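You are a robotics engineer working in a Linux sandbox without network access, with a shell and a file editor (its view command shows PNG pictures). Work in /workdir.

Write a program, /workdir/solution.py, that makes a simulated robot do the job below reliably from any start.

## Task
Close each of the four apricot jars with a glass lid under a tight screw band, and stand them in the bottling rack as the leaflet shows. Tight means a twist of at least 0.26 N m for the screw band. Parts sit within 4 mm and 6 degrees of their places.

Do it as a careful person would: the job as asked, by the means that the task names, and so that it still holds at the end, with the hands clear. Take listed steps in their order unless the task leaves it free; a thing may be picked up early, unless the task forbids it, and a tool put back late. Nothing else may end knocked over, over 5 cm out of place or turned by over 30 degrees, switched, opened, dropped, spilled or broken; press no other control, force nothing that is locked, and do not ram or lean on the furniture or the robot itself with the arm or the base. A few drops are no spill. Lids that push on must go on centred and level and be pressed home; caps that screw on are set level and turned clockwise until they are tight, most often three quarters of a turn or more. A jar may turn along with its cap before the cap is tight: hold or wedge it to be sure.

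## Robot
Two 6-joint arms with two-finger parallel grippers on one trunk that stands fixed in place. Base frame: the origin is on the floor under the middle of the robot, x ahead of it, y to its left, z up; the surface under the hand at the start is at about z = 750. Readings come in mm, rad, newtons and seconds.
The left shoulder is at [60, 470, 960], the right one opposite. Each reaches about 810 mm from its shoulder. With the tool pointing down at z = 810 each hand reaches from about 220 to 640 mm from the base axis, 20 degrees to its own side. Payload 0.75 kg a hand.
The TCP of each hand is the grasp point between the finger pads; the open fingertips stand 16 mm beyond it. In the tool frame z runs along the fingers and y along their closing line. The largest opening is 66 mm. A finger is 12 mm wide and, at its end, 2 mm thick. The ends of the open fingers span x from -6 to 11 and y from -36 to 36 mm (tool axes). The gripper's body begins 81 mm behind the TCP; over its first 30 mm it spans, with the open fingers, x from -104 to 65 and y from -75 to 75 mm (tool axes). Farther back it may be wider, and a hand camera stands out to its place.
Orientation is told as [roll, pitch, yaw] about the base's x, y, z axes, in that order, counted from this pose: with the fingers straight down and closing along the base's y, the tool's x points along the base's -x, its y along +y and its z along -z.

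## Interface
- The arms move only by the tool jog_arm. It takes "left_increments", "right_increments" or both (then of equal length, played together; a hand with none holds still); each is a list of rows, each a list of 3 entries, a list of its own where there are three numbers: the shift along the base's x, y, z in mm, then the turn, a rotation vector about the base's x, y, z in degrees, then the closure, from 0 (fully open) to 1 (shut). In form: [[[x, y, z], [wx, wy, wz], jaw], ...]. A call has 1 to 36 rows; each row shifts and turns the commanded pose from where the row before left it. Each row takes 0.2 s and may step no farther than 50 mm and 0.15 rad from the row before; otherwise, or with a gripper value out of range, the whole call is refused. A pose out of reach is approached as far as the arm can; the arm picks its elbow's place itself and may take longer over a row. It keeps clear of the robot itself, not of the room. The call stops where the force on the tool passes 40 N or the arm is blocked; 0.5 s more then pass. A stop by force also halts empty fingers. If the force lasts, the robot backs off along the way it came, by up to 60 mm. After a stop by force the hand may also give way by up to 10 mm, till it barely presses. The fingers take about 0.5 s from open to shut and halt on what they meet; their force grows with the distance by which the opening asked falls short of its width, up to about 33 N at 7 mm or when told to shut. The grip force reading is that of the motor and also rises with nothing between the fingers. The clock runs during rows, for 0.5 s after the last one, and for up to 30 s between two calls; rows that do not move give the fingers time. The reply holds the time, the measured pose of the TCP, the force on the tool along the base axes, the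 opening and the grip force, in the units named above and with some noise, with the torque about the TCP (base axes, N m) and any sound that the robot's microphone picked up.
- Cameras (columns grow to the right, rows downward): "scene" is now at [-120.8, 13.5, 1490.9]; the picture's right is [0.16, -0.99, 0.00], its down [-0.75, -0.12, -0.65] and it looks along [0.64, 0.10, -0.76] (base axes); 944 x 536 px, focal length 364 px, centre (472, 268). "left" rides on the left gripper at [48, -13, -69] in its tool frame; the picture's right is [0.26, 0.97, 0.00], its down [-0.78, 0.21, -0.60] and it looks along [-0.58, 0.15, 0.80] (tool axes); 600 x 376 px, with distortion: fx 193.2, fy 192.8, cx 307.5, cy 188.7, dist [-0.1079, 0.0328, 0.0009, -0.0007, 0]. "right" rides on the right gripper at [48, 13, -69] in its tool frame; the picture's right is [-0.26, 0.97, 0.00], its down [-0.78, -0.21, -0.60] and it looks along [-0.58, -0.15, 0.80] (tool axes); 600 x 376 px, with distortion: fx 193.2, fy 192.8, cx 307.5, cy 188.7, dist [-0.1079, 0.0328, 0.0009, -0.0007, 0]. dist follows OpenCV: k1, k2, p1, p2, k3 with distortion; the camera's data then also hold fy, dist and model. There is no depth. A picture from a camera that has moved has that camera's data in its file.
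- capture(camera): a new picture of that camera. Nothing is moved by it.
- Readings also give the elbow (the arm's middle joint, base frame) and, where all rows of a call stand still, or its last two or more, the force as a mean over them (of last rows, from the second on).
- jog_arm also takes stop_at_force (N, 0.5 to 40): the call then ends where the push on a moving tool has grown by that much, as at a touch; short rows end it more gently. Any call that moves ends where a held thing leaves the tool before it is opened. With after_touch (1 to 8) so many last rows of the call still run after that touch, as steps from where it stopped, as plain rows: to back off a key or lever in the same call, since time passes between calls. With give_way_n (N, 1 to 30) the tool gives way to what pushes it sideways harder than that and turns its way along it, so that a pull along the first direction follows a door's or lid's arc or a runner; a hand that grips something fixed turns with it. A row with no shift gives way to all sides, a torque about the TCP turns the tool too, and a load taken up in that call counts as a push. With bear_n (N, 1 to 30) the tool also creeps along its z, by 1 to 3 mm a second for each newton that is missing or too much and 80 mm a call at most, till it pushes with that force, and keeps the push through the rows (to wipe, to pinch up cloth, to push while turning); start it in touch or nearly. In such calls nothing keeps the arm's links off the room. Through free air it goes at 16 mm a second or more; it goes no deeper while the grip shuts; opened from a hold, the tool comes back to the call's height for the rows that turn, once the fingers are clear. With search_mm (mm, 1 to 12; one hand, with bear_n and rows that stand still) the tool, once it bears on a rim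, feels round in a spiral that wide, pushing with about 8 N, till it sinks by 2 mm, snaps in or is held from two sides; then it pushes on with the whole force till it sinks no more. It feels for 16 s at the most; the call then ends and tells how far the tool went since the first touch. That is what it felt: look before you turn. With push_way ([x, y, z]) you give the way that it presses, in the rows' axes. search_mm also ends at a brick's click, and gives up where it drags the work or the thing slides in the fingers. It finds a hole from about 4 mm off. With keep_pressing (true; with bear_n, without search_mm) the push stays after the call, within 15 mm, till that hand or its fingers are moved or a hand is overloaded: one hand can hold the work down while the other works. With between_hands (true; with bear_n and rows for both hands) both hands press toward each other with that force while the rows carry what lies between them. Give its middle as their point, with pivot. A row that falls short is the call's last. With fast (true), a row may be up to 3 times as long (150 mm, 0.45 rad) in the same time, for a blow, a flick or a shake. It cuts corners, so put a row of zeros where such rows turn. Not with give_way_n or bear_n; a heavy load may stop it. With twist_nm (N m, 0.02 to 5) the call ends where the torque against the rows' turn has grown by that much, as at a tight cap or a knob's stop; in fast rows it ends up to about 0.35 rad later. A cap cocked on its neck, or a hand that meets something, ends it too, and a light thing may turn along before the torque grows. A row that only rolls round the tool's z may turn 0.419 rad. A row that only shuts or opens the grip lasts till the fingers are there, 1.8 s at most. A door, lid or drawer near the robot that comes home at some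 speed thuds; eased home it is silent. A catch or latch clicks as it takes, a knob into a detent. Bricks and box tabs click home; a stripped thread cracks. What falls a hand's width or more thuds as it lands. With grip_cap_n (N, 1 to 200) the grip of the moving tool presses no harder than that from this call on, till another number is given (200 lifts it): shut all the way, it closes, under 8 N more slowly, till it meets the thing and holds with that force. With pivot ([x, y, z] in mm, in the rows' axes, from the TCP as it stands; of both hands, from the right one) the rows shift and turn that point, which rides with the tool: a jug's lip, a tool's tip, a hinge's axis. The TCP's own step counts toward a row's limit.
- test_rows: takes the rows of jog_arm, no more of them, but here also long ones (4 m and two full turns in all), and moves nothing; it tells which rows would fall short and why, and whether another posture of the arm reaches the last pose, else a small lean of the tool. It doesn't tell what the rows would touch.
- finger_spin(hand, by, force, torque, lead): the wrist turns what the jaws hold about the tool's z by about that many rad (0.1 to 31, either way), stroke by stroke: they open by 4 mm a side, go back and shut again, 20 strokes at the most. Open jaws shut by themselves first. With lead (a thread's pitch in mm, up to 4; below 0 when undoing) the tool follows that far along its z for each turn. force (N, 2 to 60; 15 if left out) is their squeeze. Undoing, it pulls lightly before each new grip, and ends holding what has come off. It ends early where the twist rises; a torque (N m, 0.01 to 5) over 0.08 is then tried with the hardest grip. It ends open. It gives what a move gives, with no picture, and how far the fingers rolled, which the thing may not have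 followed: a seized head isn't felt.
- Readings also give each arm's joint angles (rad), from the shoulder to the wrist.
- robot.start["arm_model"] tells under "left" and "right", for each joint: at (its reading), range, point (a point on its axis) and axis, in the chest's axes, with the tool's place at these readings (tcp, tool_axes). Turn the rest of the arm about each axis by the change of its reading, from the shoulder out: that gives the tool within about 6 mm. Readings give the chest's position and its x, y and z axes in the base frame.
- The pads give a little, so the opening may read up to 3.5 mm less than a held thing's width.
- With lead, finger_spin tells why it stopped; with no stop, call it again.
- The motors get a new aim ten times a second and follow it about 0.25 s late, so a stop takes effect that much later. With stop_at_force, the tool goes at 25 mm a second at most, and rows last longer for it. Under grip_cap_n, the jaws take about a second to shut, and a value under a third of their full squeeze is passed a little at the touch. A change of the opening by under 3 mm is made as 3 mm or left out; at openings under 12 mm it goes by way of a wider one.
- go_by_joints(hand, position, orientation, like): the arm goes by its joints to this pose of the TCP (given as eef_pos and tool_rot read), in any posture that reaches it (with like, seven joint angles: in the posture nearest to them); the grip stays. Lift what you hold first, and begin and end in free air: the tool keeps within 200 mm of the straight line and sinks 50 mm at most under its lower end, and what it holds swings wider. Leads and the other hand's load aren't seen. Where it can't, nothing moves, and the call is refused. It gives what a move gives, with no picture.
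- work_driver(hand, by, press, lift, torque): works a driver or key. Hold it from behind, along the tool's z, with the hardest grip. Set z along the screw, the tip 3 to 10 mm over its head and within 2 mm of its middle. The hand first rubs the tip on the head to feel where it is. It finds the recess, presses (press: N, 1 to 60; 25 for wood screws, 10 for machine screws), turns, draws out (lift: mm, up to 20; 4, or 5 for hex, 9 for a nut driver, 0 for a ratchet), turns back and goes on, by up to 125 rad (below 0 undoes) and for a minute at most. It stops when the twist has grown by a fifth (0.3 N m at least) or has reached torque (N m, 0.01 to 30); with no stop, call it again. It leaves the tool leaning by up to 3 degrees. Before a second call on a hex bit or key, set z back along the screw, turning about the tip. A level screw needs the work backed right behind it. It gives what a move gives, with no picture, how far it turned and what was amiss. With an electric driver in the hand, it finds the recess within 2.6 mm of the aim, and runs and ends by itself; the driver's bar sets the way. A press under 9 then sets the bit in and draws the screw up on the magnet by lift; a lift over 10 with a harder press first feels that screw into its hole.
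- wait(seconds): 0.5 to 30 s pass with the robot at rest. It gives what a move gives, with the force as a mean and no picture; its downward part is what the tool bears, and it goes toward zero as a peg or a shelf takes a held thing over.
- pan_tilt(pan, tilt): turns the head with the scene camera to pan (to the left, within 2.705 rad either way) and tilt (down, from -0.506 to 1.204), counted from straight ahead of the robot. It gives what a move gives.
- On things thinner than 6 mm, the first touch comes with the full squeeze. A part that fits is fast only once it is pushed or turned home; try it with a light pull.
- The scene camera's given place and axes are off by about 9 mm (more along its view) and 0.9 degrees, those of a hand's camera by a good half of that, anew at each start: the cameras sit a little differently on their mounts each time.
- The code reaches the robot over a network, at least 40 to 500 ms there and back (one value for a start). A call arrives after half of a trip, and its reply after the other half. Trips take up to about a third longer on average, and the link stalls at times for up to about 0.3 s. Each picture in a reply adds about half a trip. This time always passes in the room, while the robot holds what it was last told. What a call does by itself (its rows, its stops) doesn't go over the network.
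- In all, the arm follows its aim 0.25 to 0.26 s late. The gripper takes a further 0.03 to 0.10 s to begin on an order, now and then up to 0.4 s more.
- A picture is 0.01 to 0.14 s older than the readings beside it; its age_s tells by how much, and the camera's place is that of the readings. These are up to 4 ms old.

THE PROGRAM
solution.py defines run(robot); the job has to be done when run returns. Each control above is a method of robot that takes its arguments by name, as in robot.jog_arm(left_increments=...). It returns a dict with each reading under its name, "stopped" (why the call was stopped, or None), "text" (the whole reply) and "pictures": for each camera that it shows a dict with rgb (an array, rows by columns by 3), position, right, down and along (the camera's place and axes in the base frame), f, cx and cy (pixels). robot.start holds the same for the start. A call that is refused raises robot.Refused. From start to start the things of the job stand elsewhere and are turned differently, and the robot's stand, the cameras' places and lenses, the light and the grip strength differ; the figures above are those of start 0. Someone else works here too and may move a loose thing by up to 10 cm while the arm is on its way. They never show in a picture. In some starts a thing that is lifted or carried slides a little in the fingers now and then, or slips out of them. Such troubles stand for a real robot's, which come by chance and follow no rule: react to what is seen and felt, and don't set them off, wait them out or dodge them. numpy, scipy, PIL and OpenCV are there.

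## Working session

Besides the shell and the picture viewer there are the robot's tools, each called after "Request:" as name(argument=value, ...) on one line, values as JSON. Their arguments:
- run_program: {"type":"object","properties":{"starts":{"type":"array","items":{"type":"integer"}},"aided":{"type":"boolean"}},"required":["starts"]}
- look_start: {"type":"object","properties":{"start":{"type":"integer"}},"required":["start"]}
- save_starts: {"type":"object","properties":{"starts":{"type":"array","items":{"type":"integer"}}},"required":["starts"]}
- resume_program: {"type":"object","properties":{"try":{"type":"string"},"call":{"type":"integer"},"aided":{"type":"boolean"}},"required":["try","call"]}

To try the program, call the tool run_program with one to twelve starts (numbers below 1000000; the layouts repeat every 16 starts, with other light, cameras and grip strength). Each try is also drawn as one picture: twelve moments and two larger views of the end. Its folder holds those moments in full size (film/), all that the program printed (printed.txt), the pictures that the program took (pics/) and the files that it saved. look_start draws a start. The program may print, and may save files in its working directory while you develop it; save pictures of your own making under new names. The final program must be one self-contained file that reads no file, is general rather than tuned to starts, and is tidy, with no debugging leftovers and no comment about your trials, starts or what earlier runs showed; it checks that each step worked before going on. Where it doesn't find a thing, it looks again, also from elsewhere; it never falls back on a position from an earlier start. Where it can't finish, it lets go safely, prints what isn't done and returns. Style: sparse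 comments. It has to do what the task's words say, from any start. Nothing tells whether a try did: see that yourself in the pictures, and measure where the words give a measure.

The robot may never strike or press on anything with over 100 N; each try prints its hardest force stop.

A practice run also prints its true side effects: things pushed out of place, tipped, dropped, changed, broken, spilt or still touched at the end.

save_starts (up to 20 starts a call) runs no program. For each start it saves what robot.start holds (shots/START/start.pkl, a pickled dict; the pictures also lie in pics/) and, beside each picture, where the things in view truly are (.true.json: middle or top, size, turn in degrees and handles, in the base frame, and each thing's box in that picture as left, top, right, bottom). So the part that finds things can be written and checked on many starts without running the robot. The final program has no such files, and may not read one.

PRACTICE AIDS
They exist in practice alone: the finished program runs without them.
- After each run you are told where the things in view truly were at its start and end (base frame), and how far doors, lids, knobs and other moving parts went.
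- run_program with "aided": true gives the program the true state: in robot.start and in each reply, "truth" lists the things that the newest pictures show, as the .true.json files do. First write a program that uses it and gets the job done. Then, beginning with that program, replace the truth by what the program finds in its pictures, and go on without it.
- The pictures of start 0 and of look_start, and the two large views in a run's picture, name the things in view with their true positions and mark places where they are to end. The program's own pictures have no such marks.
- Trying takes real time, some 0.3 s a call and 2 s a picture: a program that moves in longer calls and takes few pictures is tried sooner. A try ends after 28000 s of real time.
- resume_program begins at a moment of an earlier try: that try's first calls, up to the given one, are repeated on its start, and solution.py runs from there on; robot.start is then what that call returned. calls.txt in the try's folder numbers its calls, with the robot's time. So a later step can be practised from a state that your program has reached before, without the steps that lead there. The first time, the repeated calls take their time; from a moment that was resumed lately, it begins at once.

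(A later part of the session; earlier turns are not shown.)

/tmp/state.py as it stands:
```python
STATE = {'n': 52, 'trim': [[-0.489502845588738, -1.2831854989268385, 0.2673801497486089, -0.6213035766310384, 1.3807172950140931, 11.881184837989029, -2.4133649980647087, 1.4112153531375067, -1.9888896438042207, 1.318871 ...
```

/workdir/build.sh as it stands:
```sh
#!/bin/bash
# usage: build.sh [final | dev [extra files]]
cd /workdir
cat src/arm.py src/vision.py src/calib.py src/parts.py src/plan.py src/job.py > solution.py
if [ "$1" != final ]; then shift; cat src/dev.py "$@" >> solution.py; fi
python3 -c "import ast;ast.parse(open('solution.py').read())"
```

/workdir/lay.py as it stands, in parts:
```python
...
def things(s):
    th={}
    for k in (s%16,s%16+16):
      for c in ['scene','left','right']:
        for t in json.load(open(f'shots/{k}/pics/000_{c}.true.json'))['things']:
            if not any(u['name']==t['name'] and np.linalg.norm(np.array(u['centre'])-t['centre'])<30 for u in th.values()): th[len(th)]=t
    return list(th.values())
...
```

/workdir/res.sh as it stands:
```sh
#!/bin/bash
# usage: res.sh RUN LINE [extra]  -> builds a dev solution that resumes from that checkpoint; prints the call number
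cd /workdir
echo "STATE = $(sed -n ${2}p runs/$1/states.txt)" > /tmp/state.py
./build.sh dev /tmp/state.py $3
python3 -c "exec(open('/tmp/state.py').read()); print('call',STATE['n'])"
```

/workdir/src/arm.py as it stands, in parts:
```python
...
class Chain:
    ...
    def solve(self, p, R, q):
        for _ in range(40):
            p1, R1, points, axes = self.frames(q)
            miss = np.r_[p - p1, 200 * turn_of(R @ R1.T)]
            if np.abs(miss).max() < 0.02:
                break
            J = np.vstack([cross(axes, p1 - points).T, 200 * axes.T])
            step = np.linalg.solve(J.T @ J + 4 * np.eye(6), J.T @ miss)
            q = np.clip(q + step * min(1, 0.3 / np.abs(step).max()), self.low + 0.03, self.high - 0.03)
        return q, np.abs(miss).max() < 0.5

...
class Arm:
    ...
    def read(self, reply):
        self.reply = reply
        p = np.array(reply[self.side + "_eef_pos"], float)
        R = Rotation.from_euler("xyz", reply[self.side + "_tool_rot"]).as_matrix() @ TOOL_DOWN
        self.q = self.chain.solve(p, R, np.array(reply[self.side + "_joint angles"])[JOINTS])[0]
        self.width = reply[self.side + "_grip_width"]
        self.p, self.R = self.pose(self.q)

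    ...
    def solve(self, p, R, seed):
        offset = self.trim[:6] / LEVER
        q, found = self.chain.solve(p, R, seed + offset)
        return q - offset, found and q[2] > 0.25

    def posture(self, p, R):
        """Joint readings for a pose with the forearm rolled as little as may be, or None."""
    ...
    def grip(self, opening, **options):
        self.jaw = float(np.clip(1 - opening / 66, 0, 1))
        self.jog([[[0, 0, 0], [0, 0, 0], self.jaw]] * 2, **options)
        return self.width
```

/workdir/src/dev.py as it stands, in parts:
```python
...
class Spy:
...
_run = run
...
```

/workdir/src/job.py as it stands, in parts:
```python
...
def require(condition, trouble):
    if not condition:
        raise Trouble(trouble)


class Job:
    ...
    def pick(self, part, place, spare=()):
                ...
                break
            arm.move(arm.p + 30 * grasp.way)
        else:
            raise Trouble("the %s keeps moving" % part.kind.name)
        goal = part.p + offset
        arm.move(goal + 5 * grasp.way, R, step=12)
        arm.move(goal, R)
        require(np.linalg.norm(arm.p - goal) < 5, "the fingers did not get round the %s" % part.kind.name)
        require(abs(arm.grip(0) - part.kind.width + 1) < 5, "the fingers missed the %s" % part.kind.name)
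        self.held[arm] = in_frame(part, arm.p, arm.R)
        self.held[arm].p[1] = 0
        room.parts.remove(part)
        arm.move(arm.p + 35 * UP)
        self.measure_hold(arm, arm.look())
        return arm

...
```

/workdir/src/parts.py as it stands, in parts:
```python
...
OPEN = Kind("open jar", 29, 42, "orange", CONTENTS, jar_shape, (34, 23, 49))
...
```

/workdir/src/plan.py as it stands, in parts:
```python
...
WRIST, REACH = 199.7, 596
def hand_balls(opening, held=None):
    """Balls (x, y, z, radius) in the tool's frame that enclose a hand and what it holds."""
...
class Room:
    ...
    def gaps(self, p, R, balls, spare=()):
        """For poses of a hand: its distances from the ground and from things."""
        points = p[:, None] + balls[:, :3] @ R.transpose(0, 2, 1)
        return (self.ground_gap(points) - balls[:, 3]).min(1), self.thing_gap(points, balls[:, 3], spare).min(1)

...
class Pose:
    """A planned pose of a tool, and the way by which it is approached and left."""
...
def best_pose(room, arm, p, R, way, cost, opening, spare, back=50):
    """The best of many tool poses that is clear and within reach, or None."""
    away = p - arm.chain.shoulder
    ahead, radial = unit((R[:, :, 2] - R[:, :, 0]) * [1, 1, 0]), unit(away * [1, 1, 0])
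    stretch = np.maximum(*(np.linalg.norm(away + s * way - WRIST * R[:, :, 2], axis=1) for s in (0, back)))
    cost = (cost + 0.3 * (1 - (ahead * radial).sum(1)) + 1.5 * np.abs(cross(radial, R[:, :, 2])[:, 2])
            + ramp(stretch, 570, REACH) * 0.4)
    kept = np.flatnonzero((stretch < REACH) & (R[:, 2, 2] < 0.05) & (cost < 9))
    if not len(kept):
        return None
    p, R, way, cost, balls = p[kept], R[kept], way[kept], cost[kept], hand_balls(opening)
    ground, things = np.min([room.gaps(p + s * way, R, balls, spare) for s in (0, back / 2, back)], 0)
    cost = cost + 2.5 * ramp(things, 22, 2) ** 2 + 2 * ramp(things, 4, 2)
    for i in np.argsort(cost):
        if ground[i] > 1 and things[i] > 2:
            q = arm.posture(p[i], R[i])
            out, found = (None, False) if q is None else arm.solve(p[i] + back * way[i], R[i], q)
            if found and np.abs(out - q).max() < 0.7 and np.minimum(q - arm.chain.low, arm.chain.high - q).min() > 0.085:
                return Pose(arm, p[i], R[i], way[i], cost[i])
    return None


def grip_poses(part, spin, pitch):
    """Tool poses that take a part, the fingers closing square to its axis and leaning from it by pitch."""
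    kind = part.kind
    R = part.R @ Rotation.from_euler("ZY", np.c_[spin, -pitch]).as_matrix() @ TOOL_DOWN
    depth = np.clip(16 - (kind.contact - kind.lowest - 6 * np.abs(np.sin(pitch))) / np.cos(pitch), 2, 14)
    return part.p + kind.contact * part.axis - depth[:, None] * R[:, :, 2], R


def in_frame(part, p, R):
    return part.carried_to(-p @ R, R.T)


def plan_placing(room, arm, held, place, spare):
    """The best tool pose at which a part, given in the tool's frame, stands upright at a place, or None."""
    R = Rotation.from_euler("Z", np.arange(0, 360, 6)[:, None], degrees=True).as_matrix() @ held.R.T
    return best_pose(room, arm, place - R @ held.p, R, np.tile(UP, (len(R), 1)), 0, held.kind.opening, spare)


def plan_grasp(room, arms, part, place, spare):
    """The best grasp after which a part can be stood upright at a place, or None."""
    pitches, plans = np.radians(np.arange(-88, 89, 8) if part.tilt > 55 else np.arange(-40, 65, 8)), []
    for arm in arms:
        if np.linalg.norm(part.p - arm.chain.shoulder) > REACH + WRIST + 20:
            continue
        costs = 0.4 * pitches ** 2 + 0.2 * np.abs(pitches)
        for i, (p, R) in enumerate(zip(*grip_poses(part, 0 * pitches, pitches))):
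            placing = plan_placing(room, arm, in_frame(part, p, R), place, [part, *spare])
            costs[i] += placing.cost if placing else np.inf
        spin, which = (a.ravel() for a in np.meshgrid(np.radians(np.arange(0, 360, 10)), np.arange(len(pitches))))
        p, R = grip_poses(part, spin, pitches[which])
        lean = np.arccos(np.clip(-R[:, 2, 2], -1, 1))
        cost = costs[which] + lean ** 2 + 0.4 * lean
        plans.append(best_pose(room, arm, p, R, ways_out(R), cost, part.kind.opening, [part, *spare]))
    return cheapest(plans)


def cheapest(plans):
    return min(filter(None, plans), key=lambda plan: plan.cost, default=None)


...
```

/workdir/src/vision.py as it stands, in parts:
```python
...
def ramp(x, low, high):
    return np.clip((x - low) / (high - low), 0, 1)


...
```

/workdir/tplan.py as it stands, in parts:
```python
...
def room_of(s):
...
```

```bash
cd /workdir; cat src/parts.py src/dev.py; cat tplan.py lib.py v.py lay.py; ls runs
```

```text
TABLE, BOARD = 750.0, 762.0
CONTENTS = [(26.3, -37), (26.3, 21), (21, 33.5)]
KNOB = [(16.4, 1), (16.4, 10)]
FLANGE = [(24.3, -3.5), (24.3, 1)]
SKIRT = [(28.4, -9), (28.4, 9)]


def jar_shape(eye):
    return [("orange", contour(CONTENTS, eye))] + [("any", circle(21, 33.5))] * int(eye[2] > 60)


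def lid_shape(eye):
    return [("green", contour(KNOB, eye)), ("any", contour(FLANGE, eye))]


def band_shape(eye):
    return [("gold", contour(SKIRT, eye))] + [("any", circle(17.5, 9))] * int(eye[2] > 25)


class Kind:
    """A sort of part: its size, its looks, and where the fingers take it (heights along its axis, from its middle)."""

    def __init__(self, name, radius, half, tone, profile, outline, hold, cover=None, cover_at=0):
        self.name, self.radius, self.half, self.tone, self.profile = name, radius, half, tone, profile
        self.outline, self.cover, self.cover_at = outline, cover, cover_at
        self.top = 56 if cover else half
        self.contact, self.lowest, self.width = hold
        self.opening = min(66, self.width + 17)

    def shape(self, eye):
        if not self.cover:
            return self.outline(eye)
        body, lift = contour(self.profile, eye), np.outer([1, 0, 0], UP * self.cover_at)
        cover = [(tone, line + lift) for tone, line in self.cover.outline(eye - lift[0])]
        return [("orange", body[body[:, 0, 2] < 20])] + cover[:1 if self.cover is BAND else 2]


LID = Kind("glass lid", 24.5, 10, "green", KNOB, lid_shape, (7.5, 2, 32))
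BAND = Kind("screw band", 28.5, 9, "gold", SKIRT, band_shape, (3, -5, 57))
OPEN = Kind("open jar", 29, 42, "orange", CONTENTS, jar_shape, (34, 23, 49))
LIDDED = Kind("jar with a lid", 29, 42, "orange", CONTENTS[:2], None, (34, 23, 49), LID, 46)
BANDED = Kind("jar with a loose band", 29, 42, "orange", CONTENTS[:2], None, (12, 0, 58), BAND, 46)
CLOSED = Kind("closed jar", 29, 42, "orange", CONTENTS[:2], None, (42, 31, 57), BAND, 40)


def axes_along(axis):
    swing = cross(UP, axis)
    return turn((unit(swing) if np.abs(swing).max() > 1e-6 else LEVEL[0]) * np.arccos(np.clip(axis[2], -1, 1)))


class Part:
    def __init__(self, kind, p, axis=UP):
        self.kind, self.p, self.axis, self.score = kind, np.asarray(p, float), np.asarray(axis, float), 0.0

    @property
    def R(self):
        return axes_along(self.axis)

    @property
    def tilt(self):
        return np.degrees(np.arccos(np.clip(self.axis[2], -1, 1)))

    def cover(self):
        return Part(self.kind.cover, self.p + self.kind.cover_at * self.axis, self.axis)

    def bounds(self):
        return [(self.kind.radius, -self.kind.half), (self.kind.radius, self.kind.top)]

    def carried_to(self, p, R):
        """This part, given in a frame, where that frame has this pose."""
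        return Part(self.kind, p + R @ self.p, R @ self.axis)

    def hull(self, view, profile=None, grow=0):
        """The part's silhouette in a picture, as a polygon."""
        rings = np.vstack([circle(r + grow, h + grow * np.sign(h - 5), 20)[:, 0] for r, h in profile or self.kind.profile])
        return cv2.convexHull(np.int32(view.pixels(rings @ self.R.T + self.p).clip(-2000, 2000) * 8))[:, 0]

    def hide(self, view, grow=3):
        profile = [(27, -40), (27, 21), (22, 35)] if self.kind is OPEN else self.bounds()
        cv2.fillConvexPoly(view.clear, self.hull(view, profile, grow), 0, shift=3)

    def likeness(self, view):
        """How well the part's colour fills its silhouette and ends there, from 0 to 1."""
        outer = self.hull(view, grow=10)
        low = np.maximum(outer.min(0) // 8, 0)
        window = tuple(slice(a, max(a, b)) for a, b in zip(low[::-1], outer.max(0)[::-1] // 8 + 1))
        tone, clear = view.tone(self.kind.tone)[window], view.clear[window]
        zones = np.zeros(clear.shape, np.uint8)
        if not zones.size:
            return 0.0
        layers = [(outer, 1), (self.hull(view, grow=2), 0), (self.hull(view, grow=-1.5), 2)]
        if self.kind is BAND:
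            layers.append((self.hull(view, [(17.5, 9)]), 0))
        if self.kind.cover:
            layers.append((self.hull(view, [(28.5, 22), (28.5, 55)]), 0))
        for polygon, zone in layers:
            cv2.fillConvexPoly(zones, polygon - 8 * low, zone, shift=3)
        inside, around = (tone[(zones == zone) & (clear > 0)] for zone in (2, 1))
        return float(inside.sum() / (len(inside) + 0.1 * (zones == 2).sum() + 1) - around.sum() / (len(around) + 1))

    def fitted(self, view, freedom, blur):
        """A copy that lies on the picture's edges; blur is how many mm it may be off to begin with."""
        scale = view.focal[0] / np.linalg.norm(self.p - view.p)
        reaches = np.maximum(blur * scale * np.array([1.5, 1, 0.6, 0.3, 0.1, 0]), 2.2)
        p, R, hits, seen, firmness = align(view, self.kind.shape, self.p, self.R, (self.p, self.R), freedom, reaches)
        part = Part(self.kind, p, R[:, 2])
        part.score = part.likeness(view) + hits / (seen + 8)
        if self.kind.cover:
            part.score *= ramp(part.cover().likeness(view), 0.1, 0.4)
        return part


def freedom(across, height, degrees):
    return np.diag(1 / np.array([across, across, height, *[np.radians(degrees) * LEVER] * 2, 0.1]) ** 2)


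def point_under(view, pixel, z):
    """Where the ray of a pixel meets a level plane."""
    wanted = xy = (np.asarray(pixel) - view.middle) / view.focal
    for _ in range(12):
        xy = xy + wanted - (view.pixels(view.p + view.R @ np.r_[xy, 1]) - view.middle) / view.focal
    ray = view.R @ np.r_[xy, 1]
    return view.p + ray * (z - view.p[2]) / min(ray[2], -0.01)


def plan_grid(middle, half_x, half_y, step, z):
    x, y = np.meshgrid(np.arange(-half_x, half_x + 1, step), np.arange(-half_y, half_y + 1, step), indexing="ij")
    return np.stack([x + middle[0], y + middle[1], z + 0 * x], -1)


def find_rectangle(view, image, grid, half_x, half_y, yaws):
    """The place and turn of the rectangle in which a picture stands out most from what is around it."""
    step, best = grid[1, 0, 0] - grid[0, 0, 0], (-np.inf,)
    plan = view.at(image, view.pixels(grid))
    span = step * int(np.hypot(half_x, half_y) / step + 6)
    for yaw in np.radians(yaws):
        local = plan_grid([0, 0], span, span, step, 0) @ turn(UP * yaw)
        depth = np.minimum(half_x - np.abs(local[..., 0]), half_y - np.abs(local[..., 1]))
        kernel = np.sign(depth) * (np.abs(depth) < 20)
        kernel = kernel / np.where(kernel > 0, (kernel > 0).sum(), (kernel < 0).sum())
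        merit = cv2.filter2D(plan, -1, kernel, borderType=cv2.BORDER_REPLICATE)
        if merit.max() > best[0]:
            best = merit.max(), grid.reshape(-1, 3)[merit.argmax()], turn(UP * yaw)
    return best


def settle(view, thing, across, degrees, reaches):
    """Slides a fixture on its level till it lies on the picture's edges. Gives the share of them found."""
    stiffness = np.diag(1 / np.array([across, across, 0.01, 0.01, 0.01, np.radians(degrees) * LEVER]) ** 2)
    thing.p, thing.R, hits, seen, _ = align(view, thing.shape, thing.p, thing.R, (thing.p, thing.R), stiffness, reaches)
    return hits / (seen + 20)


def board_colour(view, board):
    spots = view.pixels(plan_grid([0, 0], 135, 350, 12, 0).reshape(-1, 3) @ board.R.T + board.p)
    colours = view.at(view.raw, spots)[0][view.at(view.clear, spots)[0] > 0]
    return np.median(colours, 0) if len(colours) > 50 else view.white


def find_board(view):
    grid = plan_grid([550, 0], 350, 750, 5, BOARD)
    light, red, yellow = cv2.split(view.raw - np.median(view.at(view.raw, view.pixels(grid[20:-20, 50:-50])), (0, 1)))
    pale = ramp(red + yellow, 0, -0.25) * ramp(light, -0.4, 0)
    _, p, R = find_rectangle(view, pale, grid, 150, 370, np.arange(-30, 31, 2))
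    board = Fixture(board_shape, p, R)
    view.balance(board_colour(view, board))
    return board, sight(view, [board], 9, 1, (6, 5, 4, 3, 2.5), 4)


def find_rack(view, board):
    grid = plan_grid(board.p, 200, 420, 4, BOARD + 12)
    _, p, R = find_rectangle(view, view.tone("metal"), grid, 88, 88, np.arange(-45, 45, 5))
    tries = [Fixture(rack_shape, [p[0] + dx, p[1] + dy, BOARD], R) for dx in (-8, 0, 8) for dy in (-6, 6)]
    shares = [settle(view, rack, 10, 5, (4, 3, 3, 2.5)) for rack in tries]
    return tries[np.argmax(shares)], max(shares)


def table_span(view, board):
    """How far the table reaches to the right and left of the board's middle; the floor is orange."""
    local = plan_grid([0, 0], 250, 900, 5, TABLE - BOARD)
    plan = cv2.GaussianBlur(view.at(view.tone("orange"), view.pixels(local @ board.R.T + board.p)), (0, 0), 3)
    y = local[0, np.median(plan, 0) > 0.22, 1]
    return max(y[y < -400], default=-900), min(y[y > 400], default=900)


def keep_to_table(view, board, span):
    edge = np.linspace(0, 1, 40)[:, None]
    corners = np.array([[-400, span[0] + 5, -12], [400, span[0] + 5, -12], [400, span[1] - 5, -12], [-400, span[1] - 5, -12]])
    rim = np.vstack([a + edge * (b - a) for a, b in zip(corners, np.roll(corners, 1, 0))]) @ board.R.T + board.p
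    rim = rim[(rim - view.p) @ view.R[:, 2] > 20]
    view.clear &= cv2.fillPoly(np.zeros_like(view.clear), [np.int32(view.pixels(rim).clip(-3000, 3000))], 1)


def find_cloth(view, grid):
    """Points on the surface of the big khaki heap, which is hidden from further search."""
    disc = cv2.getStructuringElement(cv2.MORPH_ELLIPSE, (23, 23))
    khaki = np.uint8(cv2.GaussianBlur(view.tone("khaki"), (0, 0), 1.5) > 0.4) & view.clear
    heap = cv2.morphologyEx(cv2.morphologyEx(khaki, cv2.MORPH_CLOSE, disc[8:15, 8:15]), cv2.MORPH_OPEN, disc)
    view.clear &= 1 - heap
    plan = view.at(heap, view.pixels(grid + UP * 10))
    depth = cv2.distanceTransform(plan, cv2.DIST_L2, 3) * (grid[1, 0, 0] - grid[0, 0, 0])
    points = grid * [1, 1, 0] + UP * (TABLE + np.minimum(20 + 1.2 * depth, 115))[..., None]
    return points[::5, ::5][plan[::5, ::5] > 0]


def over_board(board, p):
    """How far inside the board's edge a point lies, and the way out."""
    local = (p - board.p) @ board.R
    depths = [150, 370] - np.abs(local[:2])
    nearest = depths.argmin()
    return depths[nearest], board.R[:, nearest] * np.sign(local[nearest])


def resting_poses(view, kind, pixel, board):
    """The ways in which a part that shows at this pixel may rest."""
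    depth, out = over_board(board, point_under(view, pixel, BOARD + kind.half))
    ways = [(UP, z + kind.half) for z, possible in ((BOARD, depth > -10), (TABLE, depth < 14 - kind.radius)) if possible]
    if kind in (LID, BAND) and -kind.radius - 8 < depth < 10:
        ways += [(turn(cross(UP, out) * a) @ UP, TABLE + 3 + kind.half + 14 * a) for a in (0.33, 0.6)]
    if kind in (OPEN, CLOSED):
        ways += [(turn(UP * a)[0], (BOARD if depth > 0 else TABLE) + kind.radius) for a in np.arange(12) * np.pi / 6]
    middle = np.mean(kind.profile, 0)[1] * (kind is not OPEN)
    return [Part(kind, point_under(view, pixel, z + middle * axis[2]) - middle * axis, axis) for axis, z in ways]


def best_fit(view, poses, blur):
    """The best of several guesses at a part's pose. Standing level is the likeliest."""
    def fit(part):
        level = part.tilt < 0.5
        found = part.fitted(view, freedom(15, 0.05, 0.05) if level else freedom(15, 3, 8), blur)
        found.axis = UP if level else found.axis
        found.score -= 0 if level else 0.2
        return found

    poses = sorted(poses, key=lambda part: -part.likeness(view) - (part.tilt < 0.5))
    return max(map(fit, poses[:7]), key=lambda part: part.score)


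def find_parts(view, kind, board, grid, most, least_score):
    """Finds parts of one kind over a stretch of the table, and hides them from further search."""
    step, found = grid[1, 0, 0] - grid[0, 0, 0], []
    pixels = view.pixels(grid + UP * kind.half)
    untried = np.ones(grid.shape[:2], np.float32)
    for _ in range(most + 4):
        plan = view.at(view.tone(kind.tone), pixels) * view.at(view.clear, pixels)
        width = kind.profile[0][0] / step
        merit = (cv2.GaussianBlur(plan, (0, 0), 0.8 * width) - 0.8 * cv2.GaussianBlur(plan, (0, 0), 2 * width)) * untried
        spot = np.unravel_index(merit.argmax(), merit.shape)
        if merit[spot] < 0.06 or len(found) >= most:
            break
        cv2.circle(untried, spot[::-1], int(25 / step), 0, -1)
        part = best_fit(view, resting_poses(view, kind, pixels[spot], board), 8)
        if part.score > least_score:
            found.append(part)
            part.hide(view, 1)
    return found


import pickle, traceback
np.set_printoptions(suppress=True, precision=1, linewidth=220)
LOG = open('log.txt', 'w'); FITS = []; DEV = dict(truth=[], all=[], clock=0, n=0, job=None, B=None)
def say(*a): print('%4d' % DEV['clock'], '#%d' % DEV['n'], *a, file=LOG, flush=True)
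class Spy:
    def __init__(s, robot): s.r = robot; s.start = robot.start; s.Refused = robot.Refused
    def __getattr__(s, name):
        def call(**k):
            try: o = getattr(s.r, name)(**k)
            except s.Refused as e: say('   refused', name, str(e)[:150]); raise
            DEV['n'] += 1; DEV['clock'] = o.get('clock', DEV['clock'])
            if o.get('truth'): DEV['truth'] = o['truth']
            x = [l[:160] for l in o.get('text', '').split('\n') if l and not l.startswith(('clock', 'left_', 'right_', 'chest', 'head', 'left joints', 'right joints'))]
            if name != 'capture' and (o.get('stopped') or any('sound' in l or 'hear' in l for l in x)): say('   reply', name, o.get('stopped'), x)
            return o
        return call
def truth_near(kind, p):
    job = DEV['job']; word = {'glass lid': 'lid', 'screw band': 'band'}.get(kind.name, 'jar')
    l = [t for t in DEV['truth'] if t['name'].endswith(word)]
    if not l or DEV['B'] is None or not job.room: return ''
    b = job.room.board; P = [b.p + b.R @ (np.array(t['centre']) - DEV['B']) for t in l]; i = np.argmin([np.linalg.norm(x - p) for x in P])
    return '%s err %s T%d y%d' % (word, p - P[i], l[i]['tilt'], l[i]['yaw'])
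def pdesc(p): return '%s %s T%.0f s%.2f %s' % (p.kind.name, p.p, p.tilt, p.score, truth_near(p.kind, p.p))
def wrap(cls, name, before=None, after=None):
    f = getattr(cls, name)
    def g(*a, **k):
        m = before(*a, **k) if before else None
        try: r = f(*a, **k)
        except Trouble as e:
            if not hasattr(e, 'told'): e.told = 1; say('!! TROUBLE in', name, e)
            raise
        if after: after(r, m, *a, **k)
        return r
    setattr(cls, name, g)
def keep(tag, arm, part):
    v = DEV['view']; FITS.append(dict(tag=tag, n=DEV['n'], side=arm.side, pic=DEV['pic'], p=v.p, R=v.R, white=v.white, clear=np.packbits(v.clear), kind=part.kind.name, pp=part.p, axis=part.axis, truth=DEV['truth'], tool=(arm.p, arm.R), width=arm.width, board=(DEV['job'].room.board.p, DEV['job'].room.board.R)))
def on_view(r, m, arm, picture): DEV['view'] = r; DEV['pic'] = picture; DEV['clear0'] = r.clear.copy()
wrap(Arm, 'view_of', after=on_view)
wrap(Job, 'inspect', after=lambda r, m, j, arm, part: (say('  inspect', arm.side[0], pdesc(part), 'change %.1f' % r), keep('inspect', arm, part)))
wrap(Job, 'measure_hold', after=lambda r, m, j, arm, view: (say('  hold', arm.side[0], 'w%.1f' % arm.width, j.held[arm].p, np.degrees(j.held[arm].axis[:2]), pdesc(r)), keep('hold', arm, r)))
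wrap(Job, 'survey', after=lambda r, m, j: say('survey', ' '.join('%s(%d,%d%s)%.1f' % (p.kind.name.split()[-1][0] if not p.kind.cover else 'J', *p.p[:2], ',T%d' % p.tilt if p.tilt > 1 else '', p.score) for p in j.room.parts)))
wrap(Job, 'pick', before=lambda j, part, *a: say('pick', pdesc(part)))
wrap(Job, 'lower', after=lambda r, m, j, arm, place, *a: say('  lowered', arm.side[0], 'miss', r.p - place, 'lean %.0f' % np.degrees(np.arccos(-arm.R[2, 2])), pdesc(r)))
wrap(Job, 'let_go', before=lambda j, arm, *a: j.held[arm] and j.held[arm].carried_to(arm.p, arm.R), after=lambda r, m, j, arm, *a: m and say('  let go', truth_near(m.kind, m.p), '|', truth_near(OPEN, m.p - 46 * UP) if m.kind in (LID, BAND) else ''))
wrap(Arm, 'grip', after=lambda r, m, arm, o: o == 0 and say('  grip', arm.side[0], r, arm.p))
wrap(Arm, 'roll', before=lambda arm, d, **k: arm.q[5], after=lambda r, m, arm, d, **k: d < 0 and say('  roll %.0f' % np.degrees(arm.q[5] - m), arm.p, 'Tz', arm.reply[arm.side + '_wrist_torque'][2], 'Fz', arm.reply[arm.side + '_wrist_force'][2], truth_near(BAND, DEV['job'].jar.p + 40 * UP), truth_near(OPEN, DEV['job'].jar.p)))
wrap(Job, 'prepare', after=lambda r, m, j: say('prepared', [a.trim for a in j.arms], j.room.board.p - DEV['B'] if DEV['B'] is not None else j.room.board.p))
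for _n in ('fetch_jar', 'put_on', 'tighten', 'rack_jar', 'travel', 'step'): wrap(Job, _n)
def checkpoint(j):
    r = j.room; f = lambda p: p and (p.kind.name, p.p.tolist(), p.axis.tolist())
    print(repr(dict(n=DEV['n'], trim=[a.trim.tolist() for a in j.arms], white=[a.white.tolist() for a in j.arms], mount=[[m.tolist() for m in a.mount] for a in j.arms], eye=[e.tolist() for e in j.eye], span=[float(x) for x in r.span],
        fx=[(x.p.tolist(), x.R.tolist()) for x in (r.board, r.rack)], jar=f(j.jar), racked={k: f(v) for k, v in j.racked.items()}, B=None if DEV['B'] is None else DEV['B'].tolist())), file=open('states.txt', 'a'))
wrap(Job, 'step', before=checkpoint)
def restore(j):
    S = STATE; K = {k.name: k for k in (OPEN, LIDDED, BANDED, CLOSED)}; f = lambda x: x and Part(K[x[0]], x[1], x[2]); A = np.array
    for i, a in enumerate(j.arms): a.trim, a.white, a.mount = A(S['trim'][i]), A(S['white'][i]), tuple(map(A, S['mount'][i])); a.read(a.reply); a.forget_aim(); a.jaw = 1 - a.width / 66 if a.width < 63 else 0.0
    j.eye = tuple(map(A, S['eye'])); j.room = Room(*[Fixture(s, x[0], A(x[1])) for s, x in zip((board_shape, rack_shape), S['fx'])]); j.room.span = S['span']
    j.jar = f(S['jar']); j.racked = {k: f(v) for k, v in S['racked'].items()}; DEV['B'] = S['B'] and A(S['B']); DEV['n'] = S['n']
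    j.room.parts = [*j.racked.values(), *filter(None, [j.jar])]
_run = run
def run(robot):
    b = [t for t in robot.start.get('truth', []) if 'board' in t['name']]
    if b: DEV['B'] = np.array(b[0]['centre']) + [0, 0, 6.]
    wrap(Job, '__init__', after=lambda r, m, j, *a: DEV.update(job=j))
    if 'STATE' in globals(): Job.prepare = restore
    try: _run(Spy(robot))
    except Exception as e: say(repr(e), [(f.name, f.lineno) for f in traceback.extract_tb(e.__traceback__) if f.name != 'g']); print('FAILED', repr(e))
    finally: pickle.dump(FITS, open('fits.pkl', 'wb')); say('end')
wrap(Arm, 'line', after=lambda r, m, arm, p, *a: r is None and say('  NO LINE', arm.side, arm.p, p, np.degrees(arm.q)))
from lib import *
from lay import things
D=pickle.load(open('runs/017_start37/cal.pkl','rb')); rb=Rb(dict(D['start'],pictures=D['first'])); arms=[Arm(rb,'left'),Arm(rb,'right')]
def room_of(s):
    T=things(s); B=np.array(tr(T,'board')[0]['centre'])+[0,0,6.]
    room=Room(Fixture(board_shape,B,LEVEL),Fixture(rack_shape,B-[15,0,0],LEVEL))
    for n,k in (('jar',OPEN),('lid',LID),('band',BAND)):
        for t in tr(T,n):
            p=np.array(t['centre']); ax=UP
            if t['tilt']>2:
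                out=over_board(room.board,p)[1]; ax=turn(cross(UP,out)*np.radians(t['tilt']))@UP
                if k is OPEN and s%16==13: ax=np.array([0.05,-1.,0])*(1 if s==13 else -1)
            room.parts.append(Part(k,p,unit(ax)))
    g=plan_grid(B+[21,-514,0],120,80,20,0).reshape(-1,3); d=np.minimum(130-abs(g[:,0]-B[0]-21),90-abs(g[:,1]-B[1]+514)); g[:,2]=TABLE+np.minimum(20+1.2*d,115); room.cloth=g
    return room
def desc(g,part):
    if not g: return 'NONE(%d,%d,T%d)'%(*part.p[:2],part.tilt)
    return '%s%.1f/p%d'%(g.arm.side[0],g.cost,np.degrees(np.arccos(np.clip(-g.R[:,2]@part.axis,-1,1))))+('T%d'%part.tilt if part.tilt>2 else '')
for s in map(int,sys.argv[1:]):
    room=room_of(s); out=''; t=time.time()
    for cup in CUPS:
        jars=[p for p in room.parts if p.kind is OPEN]
        if not jars: break
        st=choose_station(room,arms,Part(OPEN,[0,0,0]))
        if st is None: out+=' NO STATION'; break
        h=plan_screwing(room,arms,st,[]); out+=' | (%d,%d %s%.1f)'%(*st[:2],h.arm.side[0],h.cost); jar=None
        for k,dz in ((OPEN,0),(LID,46),(BAND,46)):
            L=[p for p in room.parts if p.kind is k]
            if not L: continue
            p=most_urgent(room,arms,k,st+UP*dz,[jar]) or L[0]; g=plan_grasp(room,arms,p,st+UP*dz,[jar]); out+=' '+desc(g,p); room.parts.remove(p)
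            if k is OPEN: jar=Part(CLOSED,st); room.parts.append(jar)
        c=room.rack.p+[*cup,46]; g=plan_grasp(room,arms,jar,c,[]); out+=' '+desc(g,jar); jar.p=c
    print(s,'t%.0f'%(time.time()-t),out)
import pickle,sys,glob,time,json
from v import sheet
for f in ('arm','vision','calib','parts','plan','job'):
    try: src=open(f'/workdir/src/{f}.py').read()
    except FileNotFoundError: continue
    exec(compile(src,f'src/{f}.py','exec'))
np.set_printoptions(suppress=True,precision=2,linewidth=220)
def overlay(view,items,k=1,gamma=0.7):
    im=cv2.resize((255*(view.rgb/255.)**gamma).astype(np.uint8),None,fx=k,fy=k,interpolation=cv2.INTER_CUBIC)
    for shape,p,R in items:
        for tone,o in shape((view.p-p)@R):
            if len(o):
              for u in view.pixels(o[:,0]@R.T+p):
                if 0<=u[0]<view.rgb.shape[1] and 0<=u[1]<view.rgb.shape[0]: cv2.circle(im,(int((u[0]+.5)*k),int((u[1]+.5)*k)),1 if k>1 else 0,(0,255,0) if tone not in('rim','any') else (255,0,255),-1)
    return im
class Rb:
    def __init__(s,start): s.start=start
def tr(truth,n): return [t for t in truth if t['name'].split()[-1]==n]
import cv2,numpy as np
def sheet(ims,cols,path='/tmp/a.png',scale=1,labels=None,rgb=True):
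    out=[]
    for i,im in enumerate(ims):
        im=np.ascontiguousarray(im[...,::-1] if rgb else im)
        if scale!=1: im=cv2.resize(im,None,fx=scale,fy=scale,interpolation=cv2.INTER_CUBIC if scale>1 else cv2.INTER_AREA)
        else: im=im.copy()
        cv2.putText(im,str(labels[i] if labels is not None else i),(5,18),0,0.6,(0,255,255),2); out.append(im)
    while len(out)%cols: out.append(np.zeros_like(out[0]))
    cv2.imwrite(path,np.vstack([np.hstack(out[i:i+cols]) for i in range(0,len(out),cols)]))
import json,numpy as np
def things(s):
    th={}
    for k in (s%16,s%16+16):
      for c in ['scene','left','right']:
        for t in json.load(open(f'shots/{k}/pics/000_{c}.true.json'))['things']:
            if not any(u['name']==t['name'] and np.linalg.norm(np.array(u['centre'])-t['centre'])<30 for u in th.values()): th[len(th)]=t
    return list(th.values())
if __name__=='__main__':
  for s in range(16):
    T=things(s); B=[t for t in T if 'board' in t['name']][0]['centre']; out='%2d B(%d,%d) '%(s,B[0],B[1])
    for n in ('jar','lid','band'):
        l=[t for t in T if t['name'].endswith(n)]
        out+=' %s%d:'%(n,len(l))+','.join('%d%s'%(np.hypot(t['centre'][0]-60,abs(t['centre'][1])-470),'T%d'%t['tilt'] if t.get('tilt',0)>2 else '') for t in l)
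    P=np.array([t['centre'][:2] for t in T if t['name'].split()[-1] in('jar','lid','band')]); D=np.linalg.norm(P[:,None]-P,axis=2)+np.eye(len(P))*999
    print(out,' mind %d'%D.min(),' toSt %d'%np.linalg.norm(P-[320,0],axis=1).min())
002_start1
003_start0
004_start0
005_start0
005_start9
007_start0
007_start9
008_start0
009_start0
010_start0
011_start0
012_start0
013_start0
017_start12
017_start2
017_start36
017_start37
017_start38
017_start39
017_start42
017_start45
018_start49
```

View /workdir/start0/pics/000_scene.png

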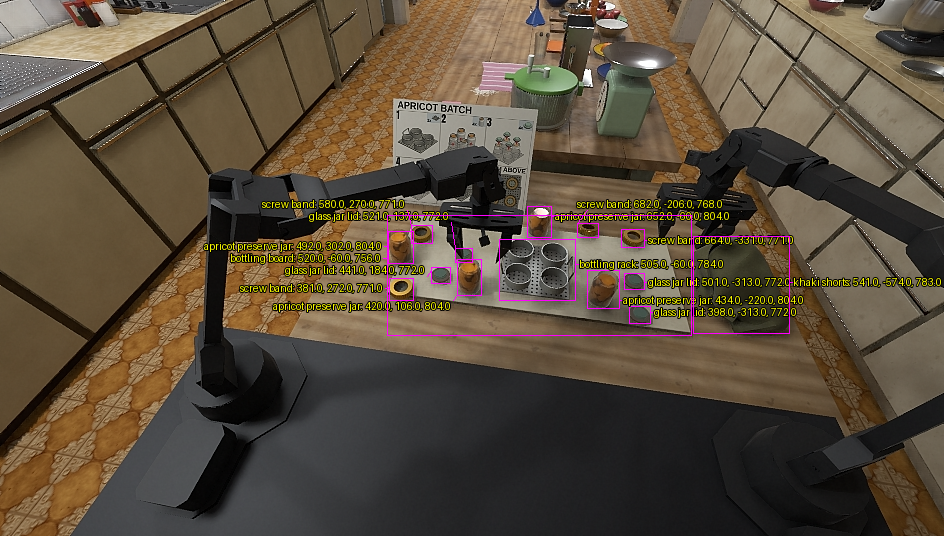

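```bash
cd /workdir; cat runs/018_start49/log.txt; cat runs/018_start49/states.txt | cut -c1-300; python3 lay.py
```

```text
   6 #5 survey j(416,-188)1.2 j(606,146)1.1 j(416,152)1.2 b(601,-376)1.5 b(695,-330)1.4 b(513,325)1.4 b(618,325)1.2 l(556,234)1.3 l(584,-186)1.3 l(435,-335)1.3 l(517,394)1.1 j(692,-71)0.9
  75 #52 prepared [array([-0.5, -1.3,  0.3, -0.6,  1.4, 11.9, -2.4,  1.4, -2. ,  1.3,  0.8, -0.8]), array([ 2.7,  0.9, -2.4, -3. , -3.6, -0.9, -0.7, -4.4,  1.8, -1.1,  0.8,  0.1])] [2.2 3.6 0. ]
  75 #53 survey j(435,-190)1.2 j(618,145)1.1 j(432,150)1.2 b(621,-377)1.5 b(716,-331)1.4 b(527,323)1.4 b(632,324)1.2 l(571,233)1.2 l(603,-187)1.3 l(455,-337)1.3 l(530,392)1.1 j(710,-71)0.9
  75 #53 pick open jar [710.2 -71.1 804. ] T0 s0.88 jar err [-5.5  0.2  0. ] T0 y-171
  88 #55   inspect r open jar [714.6 -72.8 804. ] T0 s1.33 jar err [-1.1 -1.5 -0. ] T0 y-171 change 4.7
  91 #57   inspect r open jar [714.5 -72.3 804. ] T0 s1.13 jar err [-1.2 -1.  -0. ] T0 y-171 change 0.5
  93 #58 !! TROUBLE in pick the fingers did not get round the open jar
  93 #58 Traceback (most recent call last):
  File "solution.py", line 1356, in run
    try: _run(Spy(robot))
         ~~~~^^^^^^^^^^^^
  File "solution.py", line 1288, in run
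    Job(robot).work()
    ~~~~~~~~~~~~~~~^^
  File "solution.py", line 1282, in work
    self.step()
    ~~~~~~~~~^^
  File "solution.py", line 1318, in g
    try: r = f(*a, **k)
             ~^^^^^^^^^
  File "solution.py", line 1318, in g
    try: r = f(*a, **k)
             ~^^^^^^^^^
  File "solution.py", line 1271, in step
    self.fetch_jar()
    ~~~~~~~~~~~~~~^^
  File "solution.py", line 1318, in g
    try: r = f(*a, **k)
             ~^^^^^^^^^
  File "solution.py", line 1190, in fetch_jar
    arm = self.pick(jar, self.station)
  File "solution.py", line 1318, in g
    try: r = f(*a, **k)
             ~^^^^^^^^^
  File "solution.py", line 1150, in pick
    require(np.linalg.norm(arm.p - goal) < 5, "the fingers did not get round the %s" % part.kind.name)
    ~~~~~~~^^^^^^^^^^^^^^^^^^^^^^^^^^^^^^^^^^^^^^^^^^^^^^^^^^^^^^^^^^^^^^^^^^^^^^^^^^^^^^^^^^^^^^^^^^^
  File "solution.py", line 989, in require
    raise Trouble(trouble)
<run_path>.Trouble: the fingers did not get round the open jar

  93 #58 end
{'n': 52, 'trim': [[-0.489502845588738, -1.2831854989268385, 0.2673801497486089, -0.6213035766310384, 1.3807172950140931, 11.881184837989029, -2.4133649980647087, 1.4112153531375067, -1.9888896438042207, 1.3188719118845977, 0.8056454470657681, -0.7840713885509104], [2.725865734076572, 0.890722343209
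 0 B(520,-60)  jar4:463,720,511,449 lid4:568,372,476,468 band4:557,675T19,377,619  mind 80  toSt 145
 1 B(570,-10)  jar4:641,762,490,463 lid4:482,414,566,610 band4:589,562,488,664  mind 77  toSt 188
 2 B(520,140)  jar4:564,625,349,694 lid4:325,614,478,563 band4:520,430,367T18,527  mind 85  toSt 67
 3 B(520,90)  jar4:614,680,469,576 lid4:513,511,469,665 band4:522,417,414,485  mind 82  toSt 170
 4 B(570,90)  jar4:431,714,455,518T73 lid4:556,662,404,661 band4:572,493,583,472  mind 86  toSt 186
 5 B(570,-10)  jar4:649,470,526,535 lid4:583,657,460,730 band4:589,558,431,468  mind 89  toSt 233
 6 B(520,-160)  jar4:594,597,512,596 lid4:647,437,634,336 band4:600,674T20,578,495  mind 85  toSt 107
 7 B(520,-60)  jar4:485,617,472,691 lid4:598,424T30,380,481 band4:557,590,468,391  mind 78  toSt 179
 8 B(520,-10)  jar4:458,500,557,493 lid4:641,363,426,664 band4:541,640T24,440,435  mind 89  toSt 200
 9 B(520,40)  jar4:607,739,433,542 lid4:494,646,447,465 band4:529,579,374,467  mind 82  toSt 139
10 B(520,90)  jar4:448,600,715,468 lid4:492,523,354T33,444 band4:522,609,365,726  mind 84  toSt 156
11 B(520,90)  jar4:586,688,497,446 lid4:447T40,378,373,596 band4:522,541,352,527  mind 86  toSt 93
12 B(520,-60)  jar4:470,716,609,475 lid4:440,632,473,646 band4:557,590,365T19,354  mind 73  toSt 186
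13 B(520,40)  jar4:337T90,375,462,539 lid4:527,471,558,700 band4:529,616,395,664  mind 81  toSt 172
14 B(570,-10)  jar4:432,726,581,553 lid4:500,439,504T37,582 band4:589,540,409,458  mind 89  toSt 214
15 B(520,40)  jar4:585,576,507,602 lid4:502,528,389,367T38 band4:529,428,398,469  mind 81  toSt 199
```

```bash
cd /workdir; cat > tfar.py <<'E'
import sys; sys.argv=sys.argv[:1]
from tplan import *
room=room_of(1); jar=max([p for p in room.parts if p.kind is OPEN],key=lambda p:p.p[0]); print(jar.p,room.rack.p)
arm=arms[1]; away=jar.p-arm.chain.shoulder; h=np.arctan2(away[1],away[0])
for contact in (34,):
  OPEN.contact=contact
  for pit in (48,56,60,64,68,72,76,80,88):
    p,R=grip_poses(jar,np.array([h]),np.radians([pit])); q=arm.posture(p[0],R[0])
    st=np.linalg.norm(p[0]-WRIST*R[0][:,2]-arm.chain.shoulder)
    print(pit,p[0]-jar.p,st,None if q is None else np.degrees(q),room.gaps(p,R,hand_balls(66),[jar]), (lambda x:x and x.cost)(plan_placing(room,arm,in_frame(jar,p[0],R[0]),np.array([320,0,792.]),[jar])))
E
python3 tfar.py; tail -8 runs/018_start49/calls.txt | cut -c1-400
```

```text
[713. -76. 804.] [555. -10. 762.]
48 [-3.96 -2.39 38.16] 609.728554007094 None (array([66.03]), array([40.16])) 0.21933318139039543
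56 [-3.71 -2.24 36.92] 592.7083823859033 [31.09 67.63 35.13 -0.   21.27 -0.04] (array([62.32]), array([27.69])) 0.022777540279076212
60 [-3.26 -1.96 36.2 ] 586.1403895795362 [31.09 66.19 40.54 -0.   13.31 -0.04] (array([54.89]), array([22.26])) 0.02376787864677818
64 [-2.47 -1.49 35.41] 581.1147811420689 [31.09 65.74 44.09 -0.    6.2  -0.04] (array([47.41]), array([17.87])) 0.024622689789089446
68 [-1.59 -0.96 34.75] 577.4028924464878 [31.09 65.91 46.49 -0.03 -0.37 -0.01] (array([40.11]), array([14.97])) 0.025349833686888708
72 [-1.63 -0.98 34.62] 573.8256569041291 [31.09 66.18 48.67 -0.01 -6.82 -0.04] (array([33.4]), array([10.18])) 0.026003525793656036
76 [-1.66 -1.   34.48] 571.539163715228 [ 31.09  66.92  49.99  -0.   -12.88  -0.04] (array([26.81]), array([5.33])) 0.026530427296512282
80 [-1.69 -1.02 34.35] 570.5701118074403 [ 31.09  68.06  50.55  -0.   -18.57  -0.04] (array([20.35]), array([1.26])) 0.1293531342321014
88 [-1.71 -1.03 34.07] 572.6143713433879 None (array([7.77]), array([-5.17])) 0.2916032167263239
51 75.6 s go_by_joints
52 82.6 s capture
53 83.4 s capture
54 88.8 s go_by_joints
55 89.3 s capture
56 91.0 s jog_arm
57 91.5 s capture
58 93.2 s jog_arm
```

```bash
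cd /workdir; python3 - <<'E'
import re
s=open('src/plan.py').read()
old=s[s.index("    for i in np.argsort(cost):\n        if ground[i] > 1"):s.index("def grip_poses")]
new='''    best = None
    for i in np.argsort(cost):
        if best and best.cost <= cost[i]:
            break
        q = arm.posture(p[i], R[i]) if ground[i] > 1 and things[i] > 2 else None
        if q is not None:
            out, found = arm.solve(p[i] + back * way[i], R[i], q)
            travel = np.minimum(q - arm.chain.low, arm.chain.high - q).min()
            if found and np.abs(out - q).max() < 0.7 and travel > 0.04:
                best = cheapest([best, Pose(arm, p[i], R[i], way[i], cost[i] + 3 * ramp(travel, 0.1, 0.04))])
    return best


'''
s=s.replace(old,new)
s=s.replace("np.arange(-40, 65, 8)","np.arange(-40, 73, 8)")
open('src/plan.py','w').write(s)
s=open('src/arm.py').read()
s=s.replace("self.low + 0.03, self.high - 0.03","self.low + 0.01, self.high - 0.01")
open('src/arm.py','w').write(s)
E
python3 tplan.py 1; ./res.sh 018_start49 1
```

```text
1 t16  | (340,0 l0.2) r4.1/p64 r0.0/p0 r0.1/p0 r1.0/p31 | (340,0 l0.2) l0.0/p0 l0.0/p0 l0.1/p7 l1.2/p39 | (340,0 l0.2) r0.0/p0 r0.3/p16 l0.0/p0 r0.3/p15 | (340,0 l0.2) l0.5/p23 l0.0/p0 r0.7/p24 l0.5/p23
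call 52
```

Request:
resume_program(try="018_start49", call=52, aided=true)

```text
start 49: the program ran to its end; ended at 83 s after 0 calls; force stops 0; side effects: none; picture: runs/019_start49/film.png
truly, at the start (base frame, mm): apricot preserve jar middle [614.0, 146.0, 804.0], turned 20.0 degrees; glass jar lid middle [537.0, 397.0, 760.0], turned 37.0 degrees; apricot preserve jar middle [713.0, -76.0, 804.0], turned -171.0 degrees; glass jar lid middle [454.0, -340.0, 772.0], turned 10.0 degrees; apricot preserve jar middle [432.0, 151.0, 804.0], turned 62.0 degrees; glass jar lid middle [575.0, 233.0, 772.0], turned 167.0 degrees; apricot preserve jar middle [434.0, -197.0, 804.0], turned 84.0 degrees; glass jar lid middle [603.0, -190.0, 772.0], turned 120.0 degrees; screw band middle [630.0, 320.0, 771.0], turned -90.0 degrees; screw band middle [615.0, -379.0, 771.0], turned -144.0 degrees; screw band middle [525.0, 320.0, 771.0], turned -90.0 degrees; screw band middle [710.0, -334.0, 771.0], turned 21.0 degrees; bottling rack middle [555.0, -10.0, 784.0], turned -90.0 degrees; bottling board middle [570.0, -10.0, 756.0], turned -90.0 degrees
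truly, at the end (base frame, mm): apricot preserve jar middle [614.0, 146.0, 804.0], turned 20.0 degrees; glass jar lid middle [537.0, 397.0, 760.0], turned 37.0 degrees; apricot preserve jar middle [713.0, -76.0, 804.0], turned -171.0 degrees; glass jar lid middle [454.0, -340.0, 772.0], turned 10.0 degrees; apricot preserve jar middle [432.0, 151.0, 804.0], turned 62.0 degrees; glass jar lid middle [575.0, 233.0, 772.0], turned 167.0 degrees; apricot preserve jar middle [434.0, -197.0, 804.0], turned 84.0 degrees; glass jar lid middle [603.0, -190.0, 772.0], turned 120.0 degrees; screw band middle [630.0, 320.0, 771.0], turned -90.0 degrees; screw band middle [615.0, -379.0, 771.0], turned -144.0 degrees; screw band middle [525.0, 320.0, 771.0], turned -90.0 degrees; screw band middle [710.0, -334.0, 771.0], turned 21.0 degrees; khaki shorts middle [591.0, -523.0, 783.0], its own corners (two of the hem, then the upper outer ends) [[601.0, -478.0, 751.0], [472.0, -487.0, 751.0], [473.0, -591.0, 756.0], [621.0, -617.0, 752.0]], the middle of its top edge [515.0, -544.0, 751.0], 18% lying open
FAILED KeyError('left')
```

```bash
cd /workdir; python3 - <<'E'
s=open('src/dev.py').read()
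s=s.replace("    if 'STATE' in globals(): Job.prepare = restore\n    try: _run(Spy(robot))","""    spy = Spy(robot)
    if 'STATE' in globals():
        Job.prepare = restore; DEV['n'] = STATE['n']
        spy.start = dict(robot.start, pictures={s: spy.capture(camera=s)['pictures'][s] for s in ('left', 'right')})
    try: _run(spy)""").replace("; DEV['n'] = S['n']","")
open('src/dev.py','w').write(s)
E
./res.sh 018_start49 1
```

```text
call 52
```

Request:
resume_program(try="018_start49", call=52, aided=true)

```text
start 49: the program ran to its end; ended at 98 s after 11 calls; force stops 0; side effects: ww bottling jar2 is still touched; picture: runs/020_start49/film.png
truly, at the start (base frame, mm): apricot preserve jar middle [614.0, 146.0, 804.0], turned 20.0 degrees; glass jar lid middle [537.0, 397.0, 760.0], turned 37.0 degrees; apricot preserve jar middle [713.0, -76.0, 804.0], turned -171.0 degrees; glass jar lid middle [454.0, -340.0, 772.0], turned 10.0 degrees; apricot preserve jar middle [432.0, 151.0, 804.0], turned 62.0 degrees; glass jar lid middle [575.0, 233.0, 772.0], turned 167.0 degrees; apricot preserve jar middle [434.0, -197.0, 804.0], turned 84.0 degrees; glass jar lid middle [603.0, -190.0, 772.0], turned 120.0 degrees; screw band middle [630.0, 320.0, 771.0], turned -90.0 degrees; screw band middle [615.0, -379.0, 771.0], turned -144.0 degrees; screw band middle [525.0, 320.0, 771.0], turned -90.0 degrees; screw band middle [710.0, -334.0, 771.0], turned 21.0 degrees; bottling rack middle [555.0, -10.0, 784.0], turned -90.0 degrees; bottling board middle [570.0, -10.0, 756.0], turned -90.0 degrees
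truly, at the end (base frame, mm): apricot preserve jar middle [614.0, 146.0, 804.0], turned 20.0 degrees; glass jar lid middle [537.0, 397.0, 760.0], turned 37.0 degrees; apricot preserve jar middle [713.0, -75.0, 804.0], turned -171.0 degrees; glass jar lid middle [454.0, -340.0, 772.0], turned 10.0 degrees; apricot preserve jar middle [432.0, 151.0, 804.0], turned 62.0 degrees; glass jar lid middle [575.0, 233.0, 772.0], turned 167.0 degrees; apricot preserve jar middle [434.0, -197.0, 804.0], turned 84.0 degrees; glass jar lid middle [603.0, -190.0, 772.0], turned 120.0 degrees; screw band middle [630.0, 320.0, 771.0], turned -90.0 degrees; screw band middle [525.0, 320.0, 771.0], turned -90.0 degrees; screw band middle [710.0, -334.0, 771.0], turned 21.0 degrees; bottling board middle [570.0, -10.0, 756.0], turned -90.0 degrees; bottling rack middle [555.0, -10.0, 784.0], turned -90.0 degrees; apricot batch leaflet middle [872.0, 262.0, 883.0], turned -93.0 degrees
FAILED Trouble('the fingers missed the open jar')
```

```bash
cd /workdir; cat $(ls -d runs/*/ | tail -1)log.txt | cut -c1-250
```

```text
   0 #55 survey j(435,-191)1.2 j(613,146)1.1 j(430,151)1.2 b(621,-377)1.5 b(716,-331)1.4 b(527,323)1.3 b(632,323)1.2 l(571,233)1.3 l(603,-187)1.3 l(455,-337)1.3 l(530,392)1.1 j(710,-71)0.9
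   0 #55 pick open jar [710.4 -71.1 804. ] T0 s0.90 jar err [-5.4  0.2  0. ] T0 y-171
  89 #57   inspect r open jar [715.9 -73.5 804. ] T0 s1.34 jar err [ 0.2 -2.2 -0. ] T0 y-171 change 6.0
  92 #60   inspect r open jar [715.5 -72.9 804. ] T0 s1.10 jar err [-0.3 -1.7 -0. ] T0 y-171 change 0.7
  97 #63   grip r 56.1 [713.1 -73.6 839.4]
  97 #63 !! TROUBLE in pick the fingers missed the open jar
  97 #63 Trouble('the fingers missed the open jar') [('run', 1363), ('run', 1292), ('work', 1286), ('step', 1275), ('fetch_jar', 1194), ('pick', 1155), ('require', 993)]
  97 #63 end
```

```bash
cd /workdir; python3 - <<'E'
s=open('src/job.py').read()
s=s.replace('require(abs(arm.grip(0) - part.kind.width + 1) < 5,','require(part.kind.width - 6 < arm.grip(0) < 62,')
open('src/job.py','w').write(s)
E
./res.sh 018_start49 1; cat > last.sh <<'E'
#!/bin/bash
# usage: last.sh [from-line]
d=$(ls -d /workdir/runs/*/ | tail -1); echo $d; tail -n +${1:-1} ${d}log.txt | cut -c1-${2:-220}
E
chmod +x last.sh
```

```text
call 52
```

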